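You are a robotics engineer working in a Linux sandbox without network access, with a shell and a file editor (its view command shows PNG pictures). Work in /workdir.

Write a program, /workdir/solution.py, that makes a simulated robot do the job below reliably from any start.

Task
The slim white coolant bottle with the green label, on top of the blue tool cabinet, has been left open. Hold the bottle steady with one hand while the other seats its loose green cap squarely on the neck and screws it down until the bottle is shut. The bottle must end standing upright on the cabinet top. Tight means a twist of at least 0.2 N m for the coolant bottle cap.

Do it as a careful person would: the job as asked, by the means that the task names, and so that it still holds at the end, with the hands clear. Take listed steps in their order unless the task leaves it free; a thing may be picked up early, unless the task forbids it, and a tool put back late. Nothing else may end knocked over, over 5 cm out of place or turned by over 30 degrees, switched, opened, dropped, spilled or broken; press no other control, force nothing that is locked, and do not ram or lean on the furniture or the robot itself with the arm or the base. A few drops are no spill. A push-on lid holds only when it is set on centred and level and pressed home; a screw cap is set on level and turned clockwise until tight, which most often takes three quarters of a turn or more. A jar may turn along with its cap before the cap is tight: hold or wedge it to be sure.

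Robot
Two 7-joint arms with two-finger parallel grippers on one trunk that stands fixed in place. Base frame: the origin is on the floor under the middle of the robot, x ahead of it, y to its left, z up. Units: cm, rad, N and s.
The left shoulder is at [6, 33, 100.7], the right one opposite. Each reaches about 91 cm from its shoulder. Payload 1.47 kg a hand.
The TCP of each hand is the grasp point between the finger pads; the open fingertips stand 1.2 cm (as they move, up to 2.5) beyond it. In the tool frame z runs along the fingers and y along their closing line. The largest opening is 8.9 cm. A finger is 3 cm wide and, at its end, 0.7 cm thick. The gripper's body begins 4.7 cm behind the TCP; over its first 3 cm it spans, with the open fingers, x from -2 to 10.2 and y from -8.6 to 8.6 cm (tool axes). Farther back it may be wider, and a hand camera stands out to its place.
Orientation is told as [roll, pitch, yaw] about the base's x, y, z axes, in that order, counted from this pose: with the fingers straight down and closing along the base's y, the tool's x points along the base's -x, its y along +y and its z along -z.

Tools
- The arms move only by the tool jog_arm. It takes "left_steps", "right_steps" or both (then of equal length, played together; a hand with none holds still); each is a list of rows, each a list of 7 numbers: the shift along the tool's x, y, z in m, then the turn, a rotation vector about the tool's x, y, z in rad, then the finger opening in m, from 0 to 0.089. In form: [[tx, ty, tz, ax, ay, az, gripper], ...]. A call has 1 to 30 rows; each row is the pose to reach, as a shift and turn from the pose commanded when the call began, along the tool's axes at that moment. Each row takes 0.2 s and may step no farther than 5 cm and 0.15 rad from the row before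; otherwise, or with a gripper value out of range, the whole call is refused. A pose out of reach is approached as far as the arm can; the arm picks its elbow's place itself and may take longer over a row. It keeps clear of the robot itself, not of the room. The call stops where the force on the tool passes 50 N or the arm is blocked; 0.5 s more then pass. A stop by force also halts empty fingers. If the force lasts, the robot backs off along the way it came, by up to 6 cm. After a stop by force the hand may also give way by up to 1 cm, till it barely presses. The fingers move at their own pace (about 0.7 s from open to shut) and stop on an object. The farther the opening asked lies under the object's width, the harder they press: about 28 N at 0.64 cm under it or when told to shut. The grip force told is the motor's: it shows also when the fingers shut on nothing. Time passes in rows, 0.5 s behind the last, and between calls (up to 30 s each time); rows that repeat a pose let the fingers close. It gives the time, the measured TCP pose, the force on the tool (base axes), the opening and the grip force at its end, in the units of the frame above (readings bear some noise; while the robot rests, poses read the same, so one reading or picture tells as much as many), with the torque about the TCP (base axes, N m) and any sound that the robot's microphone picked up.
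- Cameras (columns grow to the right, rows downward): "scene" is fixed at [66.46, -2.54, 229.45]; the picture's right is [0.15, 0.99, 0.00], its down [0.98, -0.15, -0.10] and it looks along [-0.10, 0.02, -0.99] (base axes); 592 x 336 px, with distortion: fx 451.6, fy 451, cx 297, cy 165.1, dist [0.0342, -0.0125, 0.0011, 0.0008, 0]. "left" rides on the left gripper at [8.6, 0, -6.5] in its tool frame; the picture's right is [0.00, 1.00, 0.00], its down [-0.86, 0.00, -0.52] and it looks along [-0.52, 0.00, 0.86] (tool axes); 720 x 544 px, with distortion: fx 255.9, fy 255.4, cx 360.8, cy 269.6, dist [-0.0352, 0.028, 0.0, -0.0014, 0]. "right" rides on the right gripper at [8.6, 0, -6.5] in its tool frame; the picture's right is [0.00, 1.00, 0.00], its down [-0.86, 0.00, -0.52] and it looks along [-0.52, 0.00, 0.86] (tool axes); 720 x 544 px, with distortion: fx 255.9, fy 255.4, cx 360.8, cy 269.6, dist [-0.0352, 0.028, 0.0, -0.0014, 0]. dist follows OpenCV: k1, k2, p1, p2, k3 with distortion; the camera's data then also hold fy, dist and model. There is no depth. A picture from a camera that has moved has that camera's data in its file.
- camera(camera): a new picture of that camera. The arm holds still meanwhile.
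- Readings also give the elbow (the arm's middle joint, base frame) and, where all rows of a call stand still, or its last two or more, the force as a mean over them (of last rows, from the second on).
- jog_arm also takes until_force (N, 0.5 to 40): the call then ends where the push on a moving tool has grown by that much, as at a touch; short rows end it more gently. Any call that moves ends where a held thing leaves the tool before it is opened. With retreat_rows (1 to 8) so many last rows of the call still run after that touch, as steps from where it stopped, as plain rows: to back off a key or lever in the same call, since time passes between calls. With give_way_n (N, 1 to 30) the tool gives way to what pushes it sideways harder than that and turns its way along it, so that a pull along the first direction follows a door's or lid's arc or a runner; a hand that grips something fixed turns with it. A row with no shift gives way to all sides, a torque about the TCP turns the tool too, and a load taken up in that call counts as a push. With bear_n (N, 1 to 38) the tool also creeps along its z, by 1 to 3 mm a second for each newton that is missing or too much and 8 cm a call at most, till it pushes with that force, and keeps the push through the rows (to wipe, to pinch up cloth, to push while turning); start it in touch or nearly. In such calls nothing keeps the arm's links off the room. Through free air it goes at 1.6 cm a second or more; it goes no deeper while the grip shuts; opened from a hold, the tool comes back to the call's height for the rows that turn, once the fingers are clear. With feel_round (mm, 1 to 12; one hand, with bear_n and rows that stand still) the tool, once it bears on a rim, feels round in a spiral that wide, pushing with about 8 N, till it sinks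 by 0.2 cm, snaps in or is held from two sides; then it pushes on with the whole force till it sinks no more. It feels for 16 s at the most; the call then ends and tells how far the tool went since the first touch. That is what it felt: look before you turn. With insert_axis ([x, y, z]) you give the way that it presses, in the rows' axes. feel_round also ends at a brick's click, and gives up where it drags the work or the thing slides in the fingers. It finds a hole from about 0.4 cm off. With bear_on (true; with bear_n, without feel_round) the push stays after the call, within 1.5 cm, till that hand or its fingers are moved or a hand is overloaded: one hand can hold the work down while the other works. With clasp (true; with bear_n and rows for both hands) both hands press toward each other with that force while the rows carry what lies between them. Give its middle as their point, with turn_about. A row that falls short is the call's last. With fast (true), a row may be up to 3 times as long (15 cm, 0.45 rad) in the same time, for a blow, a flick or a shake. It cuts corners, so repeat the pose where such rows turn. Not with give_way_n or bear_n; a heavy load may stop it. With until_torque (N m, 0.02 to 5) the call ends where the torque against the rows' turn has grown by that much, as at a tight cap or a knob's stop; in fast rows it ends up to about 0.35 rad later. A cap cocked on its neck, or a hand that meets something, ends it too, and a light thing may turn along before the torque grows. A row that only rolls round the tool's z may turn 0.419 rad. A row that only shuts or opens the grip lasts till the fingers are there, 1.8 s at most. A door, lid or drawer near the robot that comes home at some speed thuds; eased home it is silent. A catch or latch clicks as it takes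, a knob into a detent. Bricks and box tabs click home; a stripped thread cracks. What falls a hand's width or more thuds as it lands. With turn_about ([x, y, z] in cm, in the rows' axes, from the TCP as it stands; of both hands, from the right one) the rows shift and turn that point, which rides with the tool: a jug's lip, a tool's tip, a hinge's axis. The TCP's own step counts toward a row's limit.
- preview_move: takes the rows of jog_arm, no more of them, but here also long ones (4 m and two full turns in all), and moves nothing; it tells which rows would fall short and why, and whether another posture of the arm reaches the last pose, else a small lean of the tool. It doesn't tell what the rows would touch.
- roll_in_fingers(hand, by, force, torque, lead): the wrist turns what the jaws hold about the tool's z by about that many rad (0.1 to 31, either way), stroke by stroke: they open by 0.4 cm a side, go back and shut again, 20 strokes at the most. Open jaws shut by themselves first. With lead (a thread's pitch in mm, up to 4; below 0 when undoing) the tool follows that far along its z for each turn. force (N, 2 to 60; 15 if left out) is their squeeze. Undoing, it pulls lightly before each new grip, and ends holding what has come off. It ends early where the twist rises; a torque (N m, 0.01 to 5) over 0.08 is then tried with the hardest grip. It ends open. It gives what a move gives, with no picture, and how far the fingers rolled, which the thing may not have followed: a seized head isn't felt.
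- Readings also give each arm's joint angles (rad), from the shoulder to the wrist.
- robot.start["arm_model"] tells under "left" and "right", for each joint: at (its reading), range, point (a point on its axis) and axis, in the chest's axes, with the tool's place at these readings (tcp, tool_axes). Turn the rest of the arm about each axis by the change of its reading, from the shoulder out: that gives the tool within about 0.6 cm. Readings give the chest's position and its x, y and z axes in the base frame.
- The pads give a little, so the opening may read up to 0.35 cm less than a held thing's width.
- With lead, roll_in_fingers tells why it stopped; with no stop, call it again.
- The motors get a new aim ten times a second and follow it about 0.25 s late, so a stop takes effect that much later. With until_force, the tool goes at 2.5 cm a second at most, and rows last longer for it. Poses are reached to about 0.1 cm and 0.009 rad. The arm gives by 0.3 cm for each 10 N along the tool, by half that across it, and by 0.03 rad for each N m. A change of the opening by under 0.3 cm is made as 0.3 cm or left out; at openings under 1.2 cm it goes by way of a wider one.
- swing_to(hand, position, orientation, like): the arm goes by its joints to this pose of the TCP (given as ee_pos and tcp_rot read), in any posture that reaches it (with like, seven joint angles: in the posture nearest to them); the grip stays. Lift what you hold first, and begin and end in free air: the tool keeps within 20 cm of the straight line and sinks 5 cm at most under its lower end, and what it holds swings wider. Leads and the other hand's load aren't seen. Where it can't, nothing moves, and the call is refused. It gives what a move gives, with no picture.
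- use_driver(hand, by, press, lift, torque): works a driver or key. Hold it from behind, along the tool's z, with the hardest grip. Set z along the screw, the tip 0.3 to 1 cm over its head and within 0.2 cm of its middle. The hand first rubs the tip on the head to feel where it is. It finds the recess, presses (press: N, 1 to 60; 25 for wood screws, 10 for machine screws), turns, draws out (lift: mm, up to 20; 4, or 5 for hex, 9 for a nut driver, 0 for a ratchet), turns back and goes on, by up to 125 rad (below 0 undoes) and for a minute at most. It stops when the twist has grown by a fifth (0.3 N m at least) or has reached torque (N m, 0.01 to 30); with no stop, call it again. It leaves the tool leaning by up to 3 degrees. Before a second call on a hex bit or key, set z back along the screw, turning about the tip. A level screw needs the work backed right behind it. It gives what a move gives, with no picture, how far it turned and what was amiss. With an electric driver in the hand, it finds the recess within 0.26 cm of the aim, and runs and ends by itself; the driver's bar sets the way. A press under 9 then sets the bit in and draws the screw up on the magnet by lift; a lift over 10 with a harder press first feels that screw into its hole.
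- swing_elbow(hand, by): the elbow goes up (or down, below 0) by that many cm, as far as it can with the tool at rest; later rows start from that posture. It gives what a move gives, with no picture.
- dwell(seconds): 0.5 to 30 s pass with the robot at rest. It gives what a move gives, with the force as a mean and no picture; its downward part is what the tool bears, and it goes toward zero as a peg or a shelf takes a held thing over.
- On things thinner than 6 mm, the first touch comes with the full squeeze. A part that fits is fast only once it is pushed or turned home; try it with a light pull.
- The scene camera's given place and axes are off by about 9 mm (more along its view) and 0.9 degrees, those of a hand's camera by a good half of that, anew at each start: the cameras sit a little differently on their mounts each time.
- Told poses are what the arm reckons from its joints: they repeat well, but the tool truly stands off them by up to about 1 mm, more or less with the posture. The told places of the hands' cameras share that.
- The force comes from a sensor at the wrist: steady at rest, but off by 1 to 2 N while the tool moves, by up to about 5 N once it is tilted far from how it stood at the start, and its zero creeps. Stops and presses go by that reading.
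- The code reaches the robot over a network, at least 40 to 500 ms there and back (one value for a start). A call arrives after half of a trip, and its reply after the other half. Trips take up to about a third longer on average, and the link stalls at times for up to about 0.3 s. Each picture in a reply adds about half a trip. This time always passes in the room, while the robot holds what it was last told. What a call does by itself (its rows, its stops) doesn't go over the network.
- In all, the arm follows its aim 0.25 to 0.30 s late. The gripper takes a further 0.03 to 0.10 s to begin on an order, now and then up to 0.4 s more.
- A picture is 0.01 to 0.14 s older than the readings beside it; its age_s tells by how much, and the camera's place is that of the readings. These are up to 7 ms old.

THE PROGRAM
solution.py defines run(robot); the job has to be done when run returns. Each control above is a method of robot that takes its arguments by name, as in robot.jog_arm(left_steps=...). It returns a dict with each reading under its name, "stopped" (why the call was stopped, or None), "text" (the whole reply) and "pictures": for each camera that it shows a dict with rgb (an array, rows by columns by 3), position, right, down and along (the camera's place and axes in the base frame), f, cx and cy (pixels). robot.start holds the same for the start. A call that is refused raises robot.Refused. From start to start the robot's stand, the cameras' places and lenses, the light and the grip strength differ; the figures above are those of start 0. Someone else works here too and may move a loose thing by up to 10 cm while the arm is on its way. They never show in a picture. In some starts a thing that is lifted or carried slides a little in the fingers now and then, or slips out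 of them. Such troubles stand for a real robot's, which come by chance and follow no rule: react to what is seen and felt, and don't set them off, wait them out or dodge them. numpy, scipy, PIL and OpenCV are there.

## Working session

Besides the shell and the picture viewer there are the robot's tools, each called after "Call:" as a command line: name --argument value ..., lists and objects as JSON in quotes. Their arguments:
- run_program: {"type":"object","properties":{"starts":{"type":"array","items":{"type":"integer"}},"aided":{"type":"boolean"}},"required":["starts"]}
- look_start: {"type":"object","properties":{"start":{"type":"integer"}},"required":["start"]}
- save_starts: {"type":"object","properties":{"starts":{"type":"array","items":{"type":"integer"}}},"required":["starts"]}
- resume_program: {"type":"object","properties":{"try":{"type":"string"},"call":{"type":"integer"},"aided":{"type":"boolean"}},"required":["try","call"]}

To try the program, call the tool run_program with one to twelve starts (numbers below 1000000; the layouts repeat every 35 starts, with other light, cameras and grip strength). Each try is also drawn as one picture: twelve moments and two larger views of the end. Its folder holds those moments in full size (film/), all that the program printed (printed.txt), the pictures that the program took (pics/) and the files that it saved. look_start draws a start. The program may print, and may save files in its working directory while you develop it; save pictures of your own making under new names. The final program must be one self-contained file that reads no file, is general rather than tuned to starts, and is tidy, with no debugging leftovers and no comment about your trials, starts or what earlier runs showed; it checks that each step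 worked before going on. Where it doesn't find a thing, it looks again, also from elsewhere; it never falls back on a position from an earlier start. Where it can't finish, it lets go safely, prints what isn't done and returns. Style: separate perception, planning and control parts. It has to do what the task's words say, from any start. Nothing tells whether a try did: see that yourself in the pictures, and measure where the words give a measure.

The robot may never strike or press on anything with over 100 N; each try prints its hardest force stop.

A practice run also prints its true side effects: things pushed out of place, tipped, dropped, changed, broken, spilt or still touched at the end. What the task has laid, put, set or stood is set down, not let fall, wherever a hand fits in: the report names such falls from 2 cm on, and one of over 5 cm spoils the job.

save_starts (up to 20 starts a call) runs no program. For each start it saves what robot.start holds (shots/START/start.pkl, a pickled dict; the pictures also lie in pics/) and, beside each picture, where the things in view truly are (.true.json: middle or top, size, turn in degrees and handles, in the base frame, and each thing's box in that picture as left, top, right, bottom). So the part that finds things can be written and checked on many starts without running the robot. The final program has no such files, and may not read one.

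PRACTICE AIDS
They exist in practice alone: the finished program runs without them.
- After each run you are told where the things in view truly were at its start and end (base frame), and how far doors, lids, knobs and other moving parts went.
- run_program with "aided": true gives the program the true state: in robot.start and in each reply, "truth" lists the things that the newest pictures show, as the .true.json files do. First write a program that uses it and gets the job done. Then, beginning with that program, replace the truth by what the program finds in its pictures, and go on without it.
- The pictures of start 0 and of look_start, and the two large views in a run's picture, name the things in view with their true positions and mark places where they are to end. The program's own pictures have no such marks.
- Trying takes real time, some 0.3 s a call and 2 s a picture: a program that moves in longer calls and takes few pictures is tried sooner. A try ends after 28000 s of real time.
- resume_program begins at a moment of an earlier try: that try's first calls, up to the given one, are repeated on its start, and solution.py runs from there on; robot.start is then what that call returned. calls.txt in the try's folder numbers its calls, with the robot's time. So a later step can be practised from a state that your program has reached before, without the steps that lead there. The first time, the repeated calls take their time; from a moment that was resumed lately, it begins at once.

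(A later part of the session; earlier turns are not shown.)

```bash
cd /workdir && ls -la . src dev && cat build.sh && wc -l src/*.py && cat src/p0_head.py
```

```text
.:
total 104
drwxr-xr-x  9 agent agent  4096 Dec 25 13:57 .
drwxr-xr-x 22 root  root   4096 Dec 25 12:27 ..
drwxr-xr-x  2 agent agent  4096 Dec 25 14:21 __pycache__
-rwxr-xr-x  1 agent agent   171 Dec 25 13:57 build.sh
drwxr-xr-x  2 agent agent  4096 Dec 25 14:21 dev
drwxr-xr-x  2 agent agent  4096 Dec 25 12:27 pics
drwxr-xr-x 37 agent agent  4096 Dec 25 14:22 runs
drwxr-xr-x 37 agent agent  4096 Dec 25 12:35 shots
-rw-r--r--  1 agent agent 64951 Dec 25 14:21 solution.py
drwxr-xr-x  2 agent agent  4096 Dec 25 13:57 src
drwxr-xr-x  3 agent agent  4096 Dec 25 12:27 start0

dev:
total 10032
drwxr-xr-x 2 agent agent    4096 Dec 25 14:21 .
drwxr-xr-x 9 agent agent    4096 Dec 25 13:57 ..
-rw-r--r-- 1 agent agent      46 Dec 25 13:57 after.py
-rw-r--r-- 1 agent agent    2291 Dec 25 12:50 base.py
-rw-r--r-- 1 agent agent     890 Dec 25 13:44 crops.py
-rw-r--r-- 1 agent agent    1100 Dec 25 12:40 e1.py
-rw-r--r-- 1 agent agent    2463 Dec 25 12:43 e2.py
-rw-r--r-- 1 agent agent    1184 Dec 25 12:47 e3.py
-rw-r--r-- 1 agent agent    1444 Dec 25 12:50 e4.py
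-rw-r--r-- 1 agent agent    2019 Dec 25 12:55 e5.py
-rw-r--r-- 1 agent agent    1129 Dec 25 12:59 e6.py
-rw-r--r-- 1 agent agent    1158 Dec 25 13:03 e7.py
-rw-r--r-- 1 agent agent    1899 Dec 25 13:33 e8.py
-rw-r--r-- 1 agent agent    2498 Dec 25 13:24 e9.py
-rw-r--r-- 1 agent agent    1515 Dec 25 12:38 kin.py
-rw-r--r-- 1 agent agent     938 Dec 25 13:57 load.py
-rw-r--r-- 1 agent agent  403001 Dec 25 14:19 m.png
-rw-r--r-- 1 agent agent     708 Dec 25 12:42 mont.py
-rw-r--r-- 1 agent agent     949 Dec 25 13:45 necks.py
-rw-r--r-- 1 agent agent    1182 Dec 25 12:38 reach.py
-rw-r--r-- 1 agent agent 3110974 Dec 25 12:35 scenes0.png
-rw-r--r-- 1 agent agent 2952362 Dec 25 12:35 scenes1.png
-rw-r--r-- 1 agent agent 2856989 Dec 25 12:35 scenes2.png
-rw-r--r-- 1 agent agent    1201 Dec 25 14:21 sum.py
-rw-r--r-- 1 agent agent     593 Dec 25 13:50 t1.py
-rw-r--r-- 1 agent agent     730 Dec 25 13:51 t2.py
-rw-r--r-- 1 agent agent     389 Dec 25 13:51 t3.py
-rw-r--r-- 1 agent agent    1134 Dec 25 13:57 t4.py
-rw-r--r-- 1 agent agent     498 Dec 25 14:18 t5.py
-rw-r--r-- 1 agent agent    3076 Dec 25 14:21 wrap.py
-rw-r--r-- 1 agent agent     943 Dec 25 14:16 x1.py
-rw-r--r-- 1 agent agent  828310 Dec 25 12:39 z.png

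src:
total 80
drwxr-xr-x 2 agent agent  4096 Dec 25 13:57 .
drwxr-xr-x 9 agent agent  4096 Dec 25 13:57 ..
-rw-r--r-- 1 agent agent  2257 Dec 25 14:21 p0_head.py
-rw-r--r-- 1 agent agent 16605 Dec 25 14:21 p1_perception.py
-rw-r--r-- 1 agent agent 15487 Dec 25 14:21 p2_planning.py
-rw-r--r-- 1 agent agent  6174 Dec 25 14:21 p3_control.py
-rw-r--r-- 1 agent agent 21352 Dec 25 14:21 p4_task.py
#!/bin/bash
cd /workdir; cat src/p0_head.py src/p1_perception.py src/p2_planning.py src/p3_control.py src/p4_task.py "$@" > solution.py; python3 -m py_compile solution.py
   82 src/p0_head.py
  355 src/p1_perception.py
  331 src/p2_planning.py
  141 src/p3_control.py
  471 src/p4_task.py
 1380 total
"""Seat the loose green cap on the open coolant bottle and screw it tight.

The left hand holds the bottle; the right hand, leaning outward, handles the cap.
Lengths are in cm, angles in rad, forces in N and twists in N m, in the base frame.
"""
from collections import Counter
from contextlib import suppress
from dataclasses import dataclass, replace

import cv2
import numpy as np
from scipy.optimize import least_squares
from scipy.spatial.transform import Rotation

# The things.
CAP_RADIUS, CAP_HEIGHT, CAP_ROUNDING = 1.9, 1.6, 0.1
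BOTTLE_RADIUS, BOTTLE_HEIGHT = 3.6, 19.8
RIM_RADIUS = 1.53
RING_RADIUS, RING_BELOW_RIM = 1.85, 2.2
SEAT_DEPTH, THREAD_PITCH = 0.9, 0.4

# The robot.
SHOULDER_HEIGHT = 100.7
RIGHT_SHOULDER = np.array([6.0, -33.0, SHOULDER_HEIGHT])
CAMERA_AXES = np.array([[0, 1, 0], [-0.856, 0, -0.518], [-0.518, 0, 0.856]]).T
FULL_OPENING = 8.9
PAD_HALF_WIDTH, PAD_TIP = 1.47, 2.3
TCP_TO_WRIST, WRIST_OFFSET, WRIST_REACH = 24.7, 7.6, 63.0

UP = np.array([0.0, 0.0, 1.0])
DEG = np.pi / 180


class Trouble(Exception):
    """A step did not work."""


class OutOfReach(Trouble):
    """An arm fell short of a pose."""


def unit(vector):
    return vector / np.linalg.norm(vector, axis=-1, keepdims=True)


def level(angle):
    """The level unit vector(s) at this azimuth."""
    return np.stack([np.cos(angle), np.sin(angle), np.zeros_like(angle)], axis=-1)


def azimuth(vector):
    return float(np.arctan2(vector[1], vector[0]))


def flat(vector):
    return vector * np.array([1.0, 1.0, 0.0])


def apart(a, b):
    """The level distance between points."""
    return np.linalg.norm(flat(a - b), axis=-1)


def wrapped(angle):
    return (angle + np.pi) % (2 * np.pi) - np.pi


def turning(rotation_vector):
    return Rotation.from_rotvec(rotation_vector).as_matrix()


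def across(direction):
    """Two unit vectors square to a direction and to each other."""
    first = unit(np.cross(direction, np.eye(3)[np.argmin(np.abs(direction))]))
    return first, np.cross(direction, first)


def spokes(direction, count):
    """Unit vectors spread evenly round a direction."""
    first, second = across(direction)
    angles = np.arange(count)[:, None] * 2 * np.pi / count
    return np.cos(angles) * first + np.sin(angles) * second
```

```bash
cd /workdir && cat src/p1_perception.py
```

```text
# --------------------------------------------------------------------------------------
# Perception
# --------------------------------------------------------------------------------------

class View:
    """A picture with its camera; mount corrects the camera's place and axes."""

    def __init__(self, picture, mount=np.zeros(6)):
        told = np.column_stack([picture["right"], picture["down"], picture["along"]])
        told = Rotation.from_matrix(told).as_matrix()
        self.origin = np.asarray(picture["position"], float) + told @ mount[:3]
        self.axes = told @ turning(mount[3:])
        self.focal = np.array([picture["f"], picture.get("fy", picture["f"])], float)
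        self.middle = np.array([picture["cx"], picture["cy"]], float)
        self.lens = np.asarray(picture.get("dist", np.zeros(5)), float)
        self.rgb = self._balanced(np.asarray(picture["rgb"], np.float32)[..., :3])
        self.light = self.rgb.mean(axis=2)
        self.green = self.rgb[..., 1] - (self.rgb[..., 0] + self.rgb[..., 2]) / 2

    @staticmethod
    def _balanced(rgb):
        """Takes the colour cast out, by the bright, pale parts of the picture."""
        pixels = rgb[::4, ::4].reshape(-1, 3)
        top = pixels.max(axis=1)
        pale = pixels[(top > 90) & (top < 250) & (pixels.min(axis=1) > 0.7 * top)]
        if len(pale) < 100:
            return rgb
        cast = np.median(pale, axis=0)
        return rgb * (cast.mean() / cast)

    def _distorted(self, xy):
        k1, k2, p1, p2, k3 = self.lens
        x, y = xy[..., 0], xy[..., 1]
        r2 = np.minimum(x * x + y * y, 4.0)
        gain = 1 + r2 * (k1 + r2 * (k2 + r2 * k3))
        return np.stack([x * gain + 2 * p1 * x * y + p2 * (r2 + 2 * x * x),
                         y * gain + 2 * p2 * x * y + p1 * (r2 + 2 * y * y)], axis=-1)

    def project(self, points):
        local = (points - self.origin) @ self.axes
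        xy = np.clip(local[..., :2] / np.maximum(local[..., 2:], 1e-3), -10, 10)
        return self._distorted(xy) * self.focal + self.middle

    def rays(self, pixels):
        seen = (np.asarray(pixels, float) - self.middle) / self.focal
        xy = seen.copy()
        for _ in range(12):
            xy += seen - self._distorted(xy)
        return unit(np.concatenate([xy, np.ones_like(xy[..., :1])], axis=-1) @ self.axes.T)

    def pixel_size(self, point):
        return np.linalg.norm(point - self.origin) / self.focal[0]

    def slid_to(self, point, height):
        """The point at that height on the same line of sight."""
        return self.origin + (point - self.origin) * (height - self.origin[2]) / (point[2] - self.origin[2])

    @staticmethod
    def read(image, pixels):
        """An image's values at a two-dimensional array of pixels."""
        return cv2.remap(image, pixels.astype(np.float32), None, cv2.INTER_LINEAR)

    def sample(self, image, points):
        return self.read(image, self.project(points))


def level_grid(centre, half_width, step):
    """Points of a level square round centre; rows run along y, columns along x."""
    ticks = np.arange(-round(half_width / step), round(half_width / step) + 1) * step
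    x, y = np.meshgrid(ticks, ticks)
    return centre + np.stack([x, y, np.zeros_like(x)], axis=-1)


@dataclass(frozen=True)
class Cap:
    """The cap's middle, and the direction that its closed side faces."""
    centre: np.ndarray
    axis: np.ndarray

    def extent(self, directions):
        """How far the cap stands out from its middle along unit vectors."""
        along = np.abs(directions @ self.axis)
        return ((CAP_RADIUS - CAP_ROUNDING) * np.sqrt(np.maximum(1 - along ** 2, 0))
                + (CAP_HEIGHT / 2 - CAP_ROUNDING) * along + CAP_ROUNDING)

    @property
    def bottom(self):
        return self.centre[2] - self.extent(UP)

    @property
    def upright(self):
        return self.axis[2] > 0.9


class Outline:
    """The planes through a camera that touch a green patch of its picture."""

    def __init__(self, view, patch):
        self.view = view
        rows, columns = np.nonzero(patch)
        middle = np.array([columns.mean(), rows.mean()])
        self.sight = view.rays(middle)
        edge = view.rays(self._edge(view.green, patch, middle))
        sides = spokes(self.sight, 48)
        widths = ((edge / (edge @ self.sight)[:, None]) @ sides.T).max(axis=0)
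        self.normals = unit(sides - widths[:, None] * self.sight)
        self.guess = view.origin + self.sight * CAP_RADIUS / np.median(widths)

    @staticmethod
    def _edge(green, patch, middle):
        """Pixels round the patch where the green has fallen by half."""
        ways = level(np.arange(96) * 2 * np.pi / 96)[:, None, :2]
        span = np.arange(0, 2.0 * np.sqrt(patch.sum()), 0.5)
        inside = View.read(patch.astype(np.float32), middle + ways * span[:, None]) > 0.5
        rough = np.where(inside, span, 0).max(axis=1)
        steps = np.arange(-3.0, 3.01, 0.25)
        radii = rough[:, None] + steps
        values = View.read(cv2.GaussianBlur(green, (0, 0), 0.6), middle + ways * radii[..., None])
        half = (values[:, :4].mean(axis=1) + values[:, -3:].mean(axis=1)) / 2
        fine = radii[:, 0] + 0.25 * ((values > half[:, None]).sum(axis=1) - 0.5)
        fine = np.median([np.roll(fine, shift) for shift in range(-2, 3)], axis=0)
        return middle + ways[:, 0] * fine[:, None]

    def errors(self, cap):
        """By how many pixels a cap would stand out past each plane."""
        over = self.normals @ (cap.centre - self.view.origin) + cap.extent(self.normals)
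        return over / self.view.pixel_size(cap.centre)

    def misfit(self, cap):
        """The typical error in cm."""
        return np.percentile(np.abs(self.errors(cap)), 75) * self.view.pixel_size(cap.centre)


def green_outlines(view):
    """Outlines of the compact patches of the cap's green; the label is yellower."""
    red, green, blue = cv2.split(cv2.GaussianBlur(view.rgb, (0, 0), 1.0))
    mask = (green - np.maximum(red, blue) > 4 + 0.13 * green) & (red - blue < 0.3 * (green - blue))
    mask = cv2.morphologyEx(mask.astype(np.uint8), cv2.MORPH_OPEN, np.ones((3, 3), np.uint8))
    outlines = []
    for contour in cv2.findContours(mask, cv2.RETR_EXTERNAL, cv2.CHAIN_APPROX_SIMPLE)[0]:
        area, hull = cv2.contourArea(contour), cv2.convexHull(contour)
        sides = cv2.minAreaRect(contour)[1]
        if area > 30 and area > 0.7 * cv2.contourArea(hull) and min(sides) > 0.25 * max(sides):
            patch = cv2.drawContours(np.zeros_like(mask), [contour], 0, 1, cv2.FILLED)
            if mask[patch > 0].mean() > 0.6:
                outlines.append(Outline(view, patch))
    return outlines


def fit_cap(outlines, start, tilt_freedom=0.0, rest=None):
    """The cap that fills the outlines; rest is the height of what it is expected to lie on."""
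    first, second = across(start.axis)

    def cap_of(x):
        return Cap(x[:3], unit(start.axis + tilt_freedom * (x[3] * first + x[4] * second)))

    def errors(x):
        cap = cap_of(x)
        sag = [] if rest is None else [(cap.bottom - rest) / 0.3]
        return np.concatenate([outline.errors(cap) for outline in outlines] + [x[3:], sag])

    return cap_of(least_squares(errors, np.r_[start.centre, 0, 0], loss="cauchy", f_scale=0.7).x)


def fit_lying_cap(outlines, table):
    """The cap as it lies: flat or on its edge. Which side is closed is left open."""
    def badness(cap):
        return sum(outline.misfit(cap) for outline in outlines) + 0.02 * abs(cap.bottom - table)

    nearest = min(outlines, key=lambda outline: outline.view.pixel_size(outline.guess))
    seed = nearest.view.slid_to(nearest.guess, table + 1.4)
    edgewise = min((fit_cap(outlines, Cap(seed, axis), rest=table)
                    for axis in level(np.arange(0, 180, 30) * DEG)), key=badness)
    tilted = fit_cap(outlines, edgewise, 0.3, table)
    if abs(tilted.axis[2]) < 0.3:
        tilted = fit_cap(outlines, Cap(tilted.centre, unit(flat(tilted.axis))), rest=table)
    lying = fit_cap(outlines, Cap(seed, UP), rest=table)
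    return lying if badness(lying) < badness(tilted) + 0.03 * len(outlines) else tilted


def face_evenness(view, cap):
    """The inside's brightness over the border's, on the face that the view shows."""
    toward = unit(view.origin - cap.centre)
    normal = cap.axis * np.sign(cap.axis @ toward)
    ways = spokes(normal, 36)
    ways = ways[ways @ toward < 0.15]
    face = cap.centre + normal * CAP_HEIGHT / 2
    shade = cv2.GaussianBlur(view.rgb[..., 1], (0, 0), 0.7)

    def band(fractions):
        return view.sample(shade, face + ways[:, None] * CAP_RADIUS * fractions[:, None])

    inside = band(np.linspace(0.4, 0.76, 7)).min(axis=1)
    border = band(np.linspace(0.84, 0.94, 3)).max(axis=1)
    return float(np.median(inside / np.maximum(border, 1)))


def with_closed_side(view, cap):
    """The cap with its axis out of the closed side: the hollow one is dark inside its border."""
    toward = np.sign(cap.axis @ (view.origin - cap.centre))
    return Cap(cap.centre, cap.axis * toward * (1 if face_evenness(view, cap) > 0.8 else -1))


def find_flat_cap(view):
    """A cap lying flat anywhere in the view, placed by its apparent size."""
    fits = [(outline, fit_cap([outline], Cap(outline.guess, UP))) for outline in green_outlines(view)]
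    fits = [(outline.misfit(cap), cap) for outline, cap in fits
            if outline.misfit(cap) < 0.12 and abs(cap.centre[2] - SHOULDER_HEIGHT) < 45]
    return min(fits, key=lambda fit: fit[0])[1] if fits else None


def find_lying_cap(view, table, tolerance=0.1):
    """The cap on the cabinet top, or on something low that lies there."""
    fits = [(outline, fit_lying_cap([outline], table)) for outline in green_outlines(view)]
    fits = [(outline.misfit(cap), cap) for outline, cap in fits
            if outline.misfit(cap) < tolerance and abs(cap.bottom - table) < 6]
    return with_closed_side(view, min(fits, key=lambda fit: fit[0])[1]) if fits else None


def find_cap_near(view, expected, within, tilt_freedom=0.0):
    """The cap, where it is expected to be, in about the expected attitude."""
    for outline in green_outlines(view):
        cap = fit_cap([outline], Cap(outline.guess, expected.axis), tilt_freedom)
        if outline.misfit(cap) < 0.1 and np.linalg.norm(cap.centre - expected.centre) < within:
            return cap
    return None


def fit_mount(sightings):
    """A hand camera's mounting error, from (view, place) pairs of one thing at rest.

    Returns the error, the thing's place and the worst disagreement that is left.
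    """
    equations = [np.c_[np.zeros((6, 3)), np.diag([1 / 0.4] * 3 + [1 / 0.007] * 3)]]
    targets, blocks = [np.zeros(6)], []
    for view, place in sightings:
        arm = place - view.origin
        distance, sight = np.linalg.norm(arm), unit(arm)
        block = np.c_[np.eye(3), -view.axes, -np.cross(view.axes.T, arm).T]
        weight = np.vstack([np.array(across(sight)) / (0.04 + 0.001 * distance),
                            sight / (0.0007 * distance ** 2)])
        equations.append(weight @ block)
        targets.append(weight @ place)
        blocks.append((block, place, np.array(across(sight))))
    x = np.linalg.lstsq(np.vstack(equations), np.concatenate(targets), rcond=None)[0]
    worst = max(np.linalg.norm(sideways @ (block @ x - place)) for block, place, sideways in blocks)
    return x[3:], x[:3], worst


def find_neck(view, near, half_width):
    """The middle of the bottle's rim, at the height of near: a bright circle over a green ring."""
    step = 0.1
    gap = max(0.3, 2.5 * view.pixel_size(near))
    margin = int((RIM_RADIUS + gap) / step) + 2
    grid = level_grid(near, half_width + margin * step, step)
    light = np.log(view.sample(cv2.GaussianBlur(view.light, (0, 0), 0.5), grid) + 20)
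    size = len(grid) - 2 * margin

    def shifted(offset):
        column, row = margin + np.rint(offset[:2] / step).astype(int)
        return light[row:row + size, column:column + size]

    ways = spokes(UP, 24)
    score = sum(np.clip(shifted(way * RIM_RADIUS) - shifted(way * (RIM_RADIUS - gap)), -0.3, 0.2)
                + np.clip(shifted(way * RIM_RADIUS) - shifted(way * (RIM_RADIUS + gap)), -0.15, 0.1)
                for way in ways) / len(ways)
    for _ in range(5):
        row, column = np.unravel_index(np.argmax(score), score.shape)
        if score[row, column] < 0.1:
            break
        rim = fit_rim(view, grid[row + margin, column + margin])
        if rim is not None and ring_contrast(view, rim) > 4:
            return rim
        cv2.circle(score, (int(column), int(row)), 10, 0, cv2.FILLED)
    return None


def fit_rim(view, centre):
    """Centres a circle on the bright crest of the rim."""
    ways = spokes(UP, 48)
    offsets = np.linspace(-0.4, 0.4, 41)
    spread = max(0.14, 1.5 * view.pixel_size(centre))
    light = cv2.GaussianBlur(view.light, (0, 0), 0.6)
    for _ in range(3):
        def profile(shift):
            return view.sample(light, centre + ways[:, None] * (RIM_RADIUS + offsets + shift)[:, None])

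        crest = 2 * profile(0) - profile(-spread) - profile(spread)
        clear = crest.max(axis=1) > 6
        if clear.sum() < 0.6 * len(ways):
            return None
        found = offsets[crest.argmax(axis=1)][clear]
        model = np.c_[ways[clear, :2], np.ones(clear.sum())]
        fit = least_squares(lambda x: model @ x - found, np.zeros(3), loss="cauchy", f_scale=0.04)
        centre = centre + np.r_[fit.x[:2], 0]
    return centre if abs(fit.x[2]) < 0.2 and np.median(np.abs(fit.fun)) < 0.08 else None


def ring_contrast(view, rim):
    """How much greener than the bottle the ring under a rim is, on the camera's side."""
    ways = level(azimuth(view.origin - rim) + np.linspace(-1.3, 1.3, 15))
    radii = RING_RADIUS + np.linspace(-0.6, 0.6, 13)
    green = view.sample(view.green, rim - UP * RING_BELOW_RIM + ways[:, None] * radii[:, None])
    return float(np.percentile(green.max(axis=1) - np.median(green, axis=1), 60))


class Chart:
    """The cabinet top round a cap: where the mat is bare, and where low and tall things are."""
    STEP, HALF_WIDTH = 0.5, 40.0

    def __init__(self, view, cap, table, own_hand):
        self.points = level_grid(flat(cap.centre) + UP * table, self.HALF_WIDTH, self.STEP)
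        pixels = view.project(self.points)
        rgb = view.read(cv2.GaussianBlur(view.rgb, (0, 0), 1.0), pixels)
        seen = view.read(self._unhidden(view, own_hand), pixels) > 0.99
        light, top = rgb.mean(axis=2), rgb.max(axis=2)
        coloured = top - rgb.min(axis=2) > 8 + 0.3 * top
        from_cap = apart(self.points, cap.centre)
        the_cap = (from_cap < 5) & self._grown(rgb[..., 1] > 1.15 * rgb[..., ::2].max(axis=2) + 3)
        shade = np.percentile(light[seen & ~coloured & (from_cap < 14)], 35)
        bare = the_cap | (seen & ~coloured & (light < 1.6 * shade + 10))
        bare = cv2.morphologyEx(bare.astype(np.uint8), cv2.MORPH_OPEN, np.ones((3, 3), np.uint8))
        labels = cv2.connectedComponents(bare, connectivity=4)[1]
        mat = labels == np.argmax(np.bincount(labels[(from_cap < 14) & (bare > 0)], minlength=2)[1:]) + 1
        hull = cv2.convexHull(np.argwhere(mat)[:, ::-1].astype(np.int32))
        cabinet = cv2.fillConvexPoly(np.zeros_like(bare), hull, 1) > 0
        tall = (cabinet & seen & ~coloured & ~mat).astype(np.uint8)
        tall = cv2.morphologyEx(tall, cv2.MORPH_OPEN, np.ones((5, 5), np.uint8))
        self.to_anything = self._distances(mat)
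        self.to_tall = self._distances(tall == 0)

    @staticmethod
    def _unhidden(view, balls):
        image = np.ones(view.light.shape, np.float32)
        for *centre, radius in balls:
            depth = (centre - view.origin) @ view.axes[:, 2]
            if depth > 1.5 * radius:
                middle = np.rint(view.project(np.array(centre))).astype(int)
                cv2.circle(image, middle.tolist(), int((radius + 0.6) * view.focal[0] / depth), 0, -1)
        image[int(0.9 * len(image)):] = 0
        return image

    @staticmethod
    def _grown(mask):
        return cv2.dilate(mask.astype(np.uint8), np.ones((3, 3), np.uint8)) > 0

    def _distances(self, free):
        return np.minimum(cv2.distanceTransform(free.astype(np.uint8), cv2.DIST_L2, 5), 99) * self.STEP

    def look_up(self, distances, points):
        cells = np.rint((points[..., :2] - self.points[0, 0, :2]) / self.STEP).astype(int)
        cells = np.clip(cells, 0, len(distances) - 1)
        return distances[cells[..., 1], cells[..., 0]]
```

```bash
cd /workdir && cat src/p2_planning.py src/p3_control.py
```

```text
# --------------------------------------------------------------------------------------
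# Planning
# --------------------------------------------------------------------------------------

WORK_LEAN = 60 * DEG        # the neck is out of reach for a hand that points straight down
HALF_STROKE = 22 * DEG
LEANS = np.array([60, 45, 30, 20, 12]) * DEG
WRIST_RANGE = 160 * DEG
CAP_OPENING = 5.2
TIP_GAP = 0.35              # between the fingertips and what the gripped cap lies on
HOVER = 6.0
OVER_RIM = 0.8
SHORT_OF_NECK = 5.5         # from here the camera sees the rim beyond the held cap
LOW_THINGS, TALL_THINGS = 2.2, 16.0
PAD_CORNERS = np.array([[x * PAD_HALF_WIDTH, y * (CAP_OPENING / 2 + 0.5), PAD_TIP]
                        for x in (-1, 1) for y in (-1, 1)])


@dataclass(frozen=True)
class Pose:
    """The fingers lean from straight down toward heading; at roll 0 the camera is on top."""
    point: np.ndarray
    heading: float
    lean: float
    roll: float = 0.0

    @property
    def axes(self):
        out, sin, cos = level(self.heading), np.sin(self.lean), np.cos(self.lean)
        x, z = out * cos + UP * sin, out * sin - UP * cos
        return np.column_stack([x, np.cross(z, x), z]) @ turning(UP * self.roll)

    def nearest(self, point, axes):
        """The pose at this place and with these axes whose angles are nearest to its own."""
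        heading = self.heading + wrapped(azimuth(axes[:, 2]) - self.heading)
        unrolled = Pose(point, heading, float(np.arccos(np.clip(-axes[2, 2], -1, 1))))
        roll = azimuth(unrolled.axes.T @ axes[:, 0])
        return replace(unrolled, roll=self.roll + wrapped(roll - self.roll))

    def angle_to(self, other):
        return Rotation.from_matrix(self.axes.T @ other.axes).magnitude()

    def distance_to(self, other):
        """One measure for shift and turn together."""
        return np.linalg.norm(other.point - self.point) + 10 * self.angle_to(other)

    def shifted(self, by):
        return replace(self, point=self.point + by)

    def at_height(self, height):
        return replace(self, point=flat(self.point) + UP * height)

    def backed(self, distance):
        return self.shifted(-distance * level(self.heading))

    def swung(self, pivot, heading):
        """Turned to this heading about an upright line through pivot."""
        point = pivot + turning(UP * (heading - self.heading)) @ (self.point - pivot)
        return replace(self, point=point, heading=heading)

    def toward(self, goal, step, turn_step):
        """Evenly spaced poses up to goal."""
        mine, theirs = (np.r_[p.point, p.heading, p.lean, p.roll] for p in (self, goal))
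        change = theirs - mine
        turn = np.hypot(abs(change[3]) + abs(change[5]), change[4])
        count = max(1, int(np.ceil(max(np.linalg.norm(change[:3]) / step, turn / turn_step))))
        return [Pose(x[:3], *x[3:]) for x in np.linspace(mine, theirs, count + 1)[1:]]

    def holding(self, cap):
        """The cap in the tool's frame."""
        return Cap(self.axes.T @ (cap.centre - self.point), self.axes.T @ cap.axis)

    def carrying(self, held):
        """The cap in the base frame, from the cap in the tool's frame."""
        return Cap(self.point + self.axes @ held.centre, self.axes @ held.axis)

    def with_cap_at(self, held, place):
        """Shifted so that the held cap's lowest part is at the height of place, over it."""
        cap = self.carrying(held)
        return self.shifted(flat(place - cap.centre) + UP * (place[2] - cap.bottom))

    @property
    def hovering(self):
        return self.shifted(self.rising * HOVER)

    @property
    def tip_height(self):
        return self.point[2] + (PAD_CORNERS @ self.axes[2]).min()

    @property
    def rising(self):
        """The way up in the plane between the pads, per cm of height."""
        closing = self.axes[:, 1]
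        way = UP - closing * closing[2]
        return way / way[2]


def steps_through(poses, step, turn_step):
    return [pose for start, goal in zip(poses, poses[1:]) for pose in start.toward(goal, step, turn_step)]


def outward(point):
    """The heading from the right shoulder to a point."""
    return azimuth(point - RIGHT_SHOULDER)


def spare_reach(pose):
    """How much farther the right arm could stretch."""
    along = pose.axes[:, 2]
    arm = pose.point - TCP_TO_WRIST * along - RIGHT_SHOULDER
    return WRIST_REACH - np.hypot(arm @ along, np.linalg.norm(np.cross(arm, along)) - WRIST_OFFSET)


def wrist_turn(pose):
    """Roughly the angle of the right arm's last joint."""
    return pose.roll - (pose.heading - outward(pose.point)) * np.cos(pose.lean)


def hand_balls(pose, opening):
    """Balls (x, y, z, radius) that cover a hand; the first eight are its pads."""
    half = opening / 2
    tip = PAD_TIP - 0.28 * max(0.0, opening - CAP_OPENING)
    pairs = [(-0.9, half + 0.35, tip - 0.6, 0.7), (0.9, half + 0.35, tip - 0.6, 0.7),
             (-0.7, half + 0.5, tip - 2.2, 1.0), (0.7, half + 0.5, tip - 2.2, 1.0),
             (0.0, half + 1.0, tip - 4.2, 1.6), (0.0, half + 1.8, -3.8, 1.8),
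             (0.0, half + 1.8, -6.2, 2.2), (0.0, 2.5, -9.5, 3.8)]
    balls = [(x, side * y, z, radius) for x, y, z, radius in pairs for side in (-1, 1)]
    balls += [(0, 0, -14, 4.4), (0, 0, -20, 4.8), (0, 0, -25, 6.0), (8.6, 0, -7.5, 2.6), (6, 0, -11.5, 2.4)]
    balls = np.array(balls, float)
    return np.c_[pose.point + balls[:, :3] @ pose.axes.T, balls[:, 3]]


@dataclass(frozen=True)
class Room:
    """What the right hand has to keep clear of."""
    table: float
    chart: Chart = None
    neck: np.ndarray = None
    left_hand: np.ndarray = None

    def clearance(self, pose, opening=CAP_OPENING):
        """The least gap to anything but the mat under the pads; below 0 also if out of reach."""
        balls = hand_balls(pose, opening)
        centres, radii = balls[:, :3], balls[:, 3]
        heights = centres[:, 2] - self.table
        gaps = [(heights - radii)[8:] + 1.0, [3 * spare_reach(pose) + 1.0]]
        solids = []
        if self.chart is not None:
            solids += [(self.chart.look_up(self.chart.to_anything, centres), LOW_THINGS, 0.5),
                       (self.chart.look_up(self.chart.to_tall, centres), TALL_THINGS, 0.0)]
        if self.neck is not None:
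            solids += [(np.maximum(apart(centres, self.neck) - radius, 0), height, 0.0) for radius, height
                       in ((BOTTLE_RADIUS, 0.72 * BOTTLE_HEIGHT), (CAP_RADIUS + 0.4, BOTTLE_HEIGHT))]
        gaps += [np.hypot(distance, np.maximum(heights - height, 0)) - radii + give
                 for distance, height, give in solids]
        if self.left_hand is not None:
            between = np.linalg.norm(centres[:, None] - self.left_hand[:, :3], axis=2)
            gaps.append((between - self.left_hand[:, 3]).min(axis=1) - radii - 1.0)
        return min(np.min(gap) for gap in gaps)

    def clearance_along(self, poses):
        return min(self.clearance(pose) for pose in poses[:1] + steps_through(poses, 2.5, 0.25))

    def route(self, start, goal):
        """Poses that lead to goal, straight or over the top, and their clearance."""
        enough = min(2.0, self.clearance(start) - 0.2, self.clearance(goal) - 0.2)
        ways = [[goal]]
        for height in self.table + np.array([9.0, 13.0, 19.0, 26.0]):
            high_start, high_goal = (p.at_height(max(height, p.point[2])) for p in (start, goal))
            ways += [[high_start, goal], [high_goal, goal], [high_start, high_goal, goal]]
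        tried = []
        for way in ways:
            tried.append((way, min(map(self.clearance, steps_through([start] + way, 2.5, 0.25)))))
            if tried[-1][1] >= enough:
                break
        return max(tried, key=lambda entry: entry[1])


def lookout(target, table, back, height, lean, turn=0.0):
    """A pose above everything from which the right camera sees target."""
    pose = Pose(flat(target) + UP * (table + height), outward(target) + turn, lean).backed(back)
    while spare_reach(pose) < 1 and apart(pose.point, RIGHT_SHOULDER) > 30:
        pose = pose.shifted(-level(outward(pose.point)))
    return pose


def grip_on(cap, attitude):
    """The pose of that attitude whose pads cover the cap, with their tips just off the ground."""
    pad = np.array([(x, 0, z) for x in np.linspace(-PAD_HALF_WIDTH, PAD_HALF_WIDTH, 13)
                    for z in np.linspace(0, PAD_TIP, 10)]) @ attitude.axes.T
    low = pad[pad[:, 2] < pad[:, 2].min() + (1.1 if abs(cap.axis[2]) > 0.7 else 1.9)].mean(axis=0)
    pose = replace(attitude, point=cap.centre - low)
    return pose.shifted(pose.rising * (cap.bottom + TIP_GAP - pose.tip_height))


def approach_clearance(room, pose):
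    return min(room.clearance(pose.shifted(pose.rising * height)) for height in (0, HOVER / 2, HOVER))


def crowding(clearance):
    return 2.0 * max(0.0, 2.0 - clearance)


def carrying_grips(room, cap):
    """The grips, best first, from which an upright cap goes straight up and on to the neck."""
    options = []
    for turn in np.arange(-90, 91, 7.5) * DEG:
        grip = grip_on(cap, Pose(cap.centre, outward(room.neck) + HALF_STROKE + turn, WORK_LEAN))
        clearance = room.clearance_along([grip, grip.shifted(UP * BOTTLE_HEIGHT)])
        if clearance > 0.3:
            options.append((abs(turn) + crowding(clearance), grip))
    return [grip for _, grip in sorted(options, key=lambda option: option[0])]


def grips_across(room, cap):
    """(cost, pose) of all free grips across the cap's diameter."""
    lies_flat = abs(cap.axis[2]) > 0.9
    straight = outward(cap.centre)
    for turn in wrapped((0 if lies_flat else azimuth(cap.axis) - straight) + np.arange(24) * 15 * DEG):
        for lean in LEANS:
            unrolled = Pose(cap.centre, straight + turn, lean)
            closing = unit(np.cross(unrolled.axes[:, 2], cap.axis))
            if abs(turn) > 105 * DEG or abs(closing[2]) > np.sin(21 * DEG):
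                continue
            roll = azimuth(unrolled.axes.T @ closing) - np.pi / 2
            for option in roll + np.pi * np.arange(-1, 3):
                pose = grip_on(cap, replace(unrolled, roll=option))
                if abs(wrist_turn(pose)) < WRIST_RANGE and approach_clearance(room, pose) > 0.3:
                    yield (crowding(approach_clearance(room, pose)) + 3 * abs(closing[2])
                           + 0.3 * abs(option) + 0.3 * abs(turn)), pose


def open_spot(room, near):
    """A bare place on the mat, well inside its edges, clear of the bottle and easy to reach."""
    points = room.chart.points
    merit = (np.minimum(room.chart.to_anything, 9) + 0.7 * np.minimum(apart(points, room.neck), 17)
             - 0.08 * apart(points, near) - 0.4 * np.maximum(apart(points, RIGHT_SHOULDER) - 68, 0))
    merit[room.chart.to_anything < 4] = -np.inf
    return flat(points[np.unravel_index(np.argmax(merit), merit.shape)]) + UP * room.table


def landing(pose, held, spot):
    """The pose of that attitude in which the held cap or the fingers first touch the mat at spot."""
    pose = pose.with_cap_at(held, spot)
    return pose.shifted(UP * max(0.0, spot[2] - pose.tip_height))


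def regrips(room, cap):
    """(grip, pose to let go in), best first, that leave the cap in the open and nearer upright.

    The wrist can't turn a cap right over: one that lies upside down is first stood on its edge.
    """
    spot = open_spot(room, cap.centre)
    attitudes = [Pose(spot, outward(spot) + turn, lean, roll) for lean in LEANS
                 for roll in (0, -np.pi, np.pi) for turn in np.arange(-45, 46, 15) * DEG]
    attitudes = [pose for pose in attitudes if abs(wrist_turn(pose)) < WRIST_RANGE]
    upward = np.array([pose.axes[2] for pose in attitudes])
    plans = []
    for grip_cost, grip in grips_across(room, cap):
        held = grip.holding(cap)
        options = []
        for attitude, tilt in zip(attitudes, np.arccos(np.clip(upward @ held.axis, -1, 1))):
            falls_upright = tilt < 50 * DEG
            if falls_upright or abs(tilt - np.pi / 2) < 6 * DEG or tilt > 170 * DEG:
                effort = 0.3 * (abs(attitude.roll - grip.roll) + abs(attitude.heading - outward(spot)))
                options.append((grip_cost + effort + tilt * (2 if falls_upright else 5), attitude))
        for cost, attitude in sorted(options, key=lambda option: option[0])[:8]:
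            release = landing(attitude, held, spot)
            fall, clearance = release.carrying(held).bottom - spot[2], approach_clearance(room, release)
            if clearance > 0.3 and fall < 1.3:
                plans.append((cost + crowding(clearance) + fall, grip, release))
    return [plan[1:] for plan in sorted(plans, key=lambda plan: plan[0])]


def close_look(room, cap, turn):
    """A pose over the cap, as low as is free, that shows it between the fingers."""
    grip = grip_on(cap, Pose(cap.centre, outward(cap.centre) + turn, WORK_LEAN))
    for height in (HOVER, 11, 17):
        if room.clearance(grip.shifted(UP * height)) > 1.5:
            return grip.shifted(UP * height)
    return lookout(cap.centre, room.table, 4, 26, WORK_LEAN, turn)


def face_look(room, cap):
    """A free pose from which the camera sees as much as it can of one face of a cap on its edge."""
    def squareness(pose):
        return abs(unit(pose.point + 11 * UP - cap.centre) @ cap.axis)

    poses = [Pose(flat(cap.centre) + UP * (room.table + height), outward(cap.centre) + turn, WORK_LEAN)
             .shifted(level(outward(cap.centre) + turn + aside) * -13)
             for turn in np.arange(-45, 46, 15) * DEG for aside in np.array([-45, 0, 45]) * DEG
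             for height in (7, 14, 26)]
    return max((pose for pose in poses if room.clearance(pose) > 1.5), key=squareness, default=None)


def screwing_pose(neck, turn):
    """The right hand with a cap just over the neck."""
    cap = Cap(neck + UP * (OVER_RIM + CAP_HEIGHT / 2), UP)
    return grip_on(cap, Pose(neck, outward(neck) + turn, WORK_LEAN))


def way_to_neck(grip, neck):
    """The poses that a cap is carried and turned through."""
    over = screwing_pose(neck, HALF_STROKE)
    return [grip.at_height(over.point[2]), over.backed(SHORT_OF_NECK), over,
            screwing_pose(neck, -HALF_STROKE).shifted(-UP * (OVER_RIM + SEAT_DEPTH))]


def holding_pose(neck):
    """The left hand round the bottle's body, from the side, clear of the right hand's strokes."""
    point = neck - UP * (BOTTLE_HEIGHT - 8.5)
    return Pose(point, outward(neck) - 68 * DEG, 88 * DEG).backed(0.3)


def plan_work_place(room, cap, distance_to_cap):
    """The nearest place for the neck that the right hand reaches and the bottle can get to."""
    rim = spokes(UP, 24) * (BOTTLE_RADIUS + 0.6)
    toward_shoulder = outward(room.neck) + np.pi
    for distance in np.arange(0, 17, 0.5):
        for aside in np.array([0, -15, 15, -30, 30, -45, 45, -60, 60]) * DEG:
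            place = room.neck + distance * level(toward_shoulder + aside)
            if spare_reach(screwing_pose(place, HALF_STROKE)) < 0 or apart(place, cap.centre) < distance_to_cap:
                continue
            swept = (np.linspace(room.neck, place, 8)[:, None] + rim).reshape(-1, 3)
            swept = swept[apart(swept, room.neck) > BOTTLE_RADIUS + 1.6]
            if (np.all(room.chart.look_up(room.chart.to_anything, swept) > 0)
                    and np.all(apart(swept, cap.centre) > CAP_RADIUS + 0.3)):
                return place
    return None


# --------------------------------------------------------------------------------------
# Control
# --------------------------------------------------------------------------------------

POINTING_DOWN = np.diag([-1.0, 1.0, -1.0])
WORKING_POSTURES = {"right": [0.75, -0.3, -0.3, 1.9, 0.0, 0.7, 0.0],
                    "left": [2.0, -1.3, -1.3, 2.5, 0.4, -0.7, -1.5]}


class Hand:
    """One arm and its gripper. pose is what it was last told; load is the width of what it holds."""

    def __init__(self, robot, side):
        self.robot, self.side = robot, side
        self.reply = robot.start
        self.opening = FULL_OPENING
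        self.pose = None
        self.load = None

    def reading(self, name):
        return np.asarray(self.reply[f"{self.side}_{name}"], float)

    @property
    def measured(self):
        axes = Rotation.from_euler("xyz", self.reading("tcp_rot")).as_matrix() @ POINTING_DOWN
        return self.pose.nearest(self.reading("ee_pos"), axes)

    @property
    def gap(self):
        return float(self.reading("finger_gap"))

    def twist(self, pivot):
        """The torque on the hand about an upright line through pivot."""
        lever = (self.reading("ee_pos") - pivot) / 100
        return float((self.reading("moment") + np.cross(lever, self.reading("wrist_force")))[2])

    def swing(self, pose):
        """Goes to a pose by the joints, into the arm's working posture."""
        orientation = Rotation.from_matrix(pose.axes @ POINTING_DOWN).as_euler("xyz")
        self.reply = self.robot.swing_to(hand=self.side, position=pose.point.tolist(),
                                         orientation=orientation.tolist(), like=WORKING_POSTURES[self.side])
        self.pose = pose
        self.pose = self.measured

    @property
    def twisted(self):
        """Whether the joints have wandered far from the working posture."""
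        return np.abs(self.reading("joint angles") - WORKING_POSTURES[self.side]).max() > 1.3

    def _rows(self, poses):
        start, axes = self.pose.point, self.pose.axes
        return {f"{self.side}_steps": [[*(axes.T @ (pose.point - start) / 100).tolist(),
                                        *Rotation.from_matrix(axes.T @ pose.axes).as_rotvec().tolist(),
                                        min(self.opening / 100, 0.089)] for pose in poses]}

    def reaches(self, goals):
        """Whether the arm, in its present posture, could go through these poses."""
        try:
            reply = self.robot.preview_move(**self._rows(steps_through([self.pose, *goals], 40, 0.9)))
        except self.robot.Refused:
            return False
        return "every row is in reach" in reply["text"]

    def _jog(self, poses, **options):
        """One call through these poses; returns why it stopped, if it did."""
        self.reply = self.robot.jog_arm(**self._rows(poses), **options)
        stopped = self.reply["stopped"]
        self.pose = poses[-1]
        if stopped or "bear_n" in options or self.measured.distance_to(self.pose) > 0.5:
            self.pose = self.measured
        if self.load is not None and (self.gap < self.load - 0.8 or "left the tool" in (stopped or "")):
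            self.load = None
            raise Trouble(f"what the {self.side} hand held slipped out")
        return stopped

    def _through(self, goals, step, **options):
        poses = steps_through([self.pose, *goals], step, 0.12)
        while poses:
            turns = [self.pose.angle_to(pose) for pose in poses[:30]]
            count = next((index for index, turn in enumerate(turns) if turn > 1.9), len(turns))
            stopped = self._jog(poses[:count], **options)
            if stopped:
                return stopped
            poses = poses[count:]
        return None

    def move(self, *goals, step=3.0, opening=None):
        """Moves through free air."""
        self.opening = self.opening if opening is None else opening
        for way in (goals, goals[-1:]):
            stopped = self._through(way, step)
            miss = self.measured.distance_to(goals[-1])
            if stopped:
                raise Trouble(f"the {self.side} hand was stopped: {stopped}")
            if miss < 0.5:
                return
            if miss > 3:
                break
        raise OutOfReach(f"the {self.side} hand fell short")

    def settle_at(self, point):
        """Trims the hand's measured place toward a point, as finely as the arm allows."""
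        for _ in range(3):
            error = point - self.measured.point
            if np.linalg.norm(flat(error)) < 0.05:
                break
            self._jog([self.pose.shifted(error)])

    def feel(self, shift, force, step=0.15):
        """Moves by shift unless it meets that force first; tells whether it did."""
        return self._through([self.pose.shifted(shift)], step, until_force=force) is not None

    def feel_round(self, millimetres):
        """Bears down and circles until what is held sinks into place."""
        self._jog([self.pose] * 3, bear_n=6, feel_round=millimetres,
                  insert_axis=(self.pose.axes.T @ -UP).tolist())

    def swing_round(self, pivot, heading, lead=0.0, **options):
        """Turns about an upright line, rising by lead for each turn; tells whether it was stopped."""
        start = self.pose
        count = max(1, int(np.ceil(abs(heading - start.heading) / 0.11)))
        poses = [start.swung(pivot, angle).shifted(UP * lead * (angle - start.heading) / (2 * np.pi))
                 for angle in np.linspace(start.heading, heading, count + 1)[1:]]
        return self._jog(poses, **options) is not None

    def open(self, opening):
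        self.load, self.opening = None, opening
        self._jog([self.pose] * 3)

    def grip(self, width):
        """Shuts on a thing of about that width."""
        self.opening = 0.0
        for _ in range(2):
            self._jog([self.pose] * 3)
            if self.gap < width + 0.25:
                break
        if not width - 0.55 < self.gap < width + 0.25:
            raise Trouble(f"the {self.side} hand shut to {self.gap:.1f} cm instead of {width:.1f} cm")
        self.load = self.gap
```

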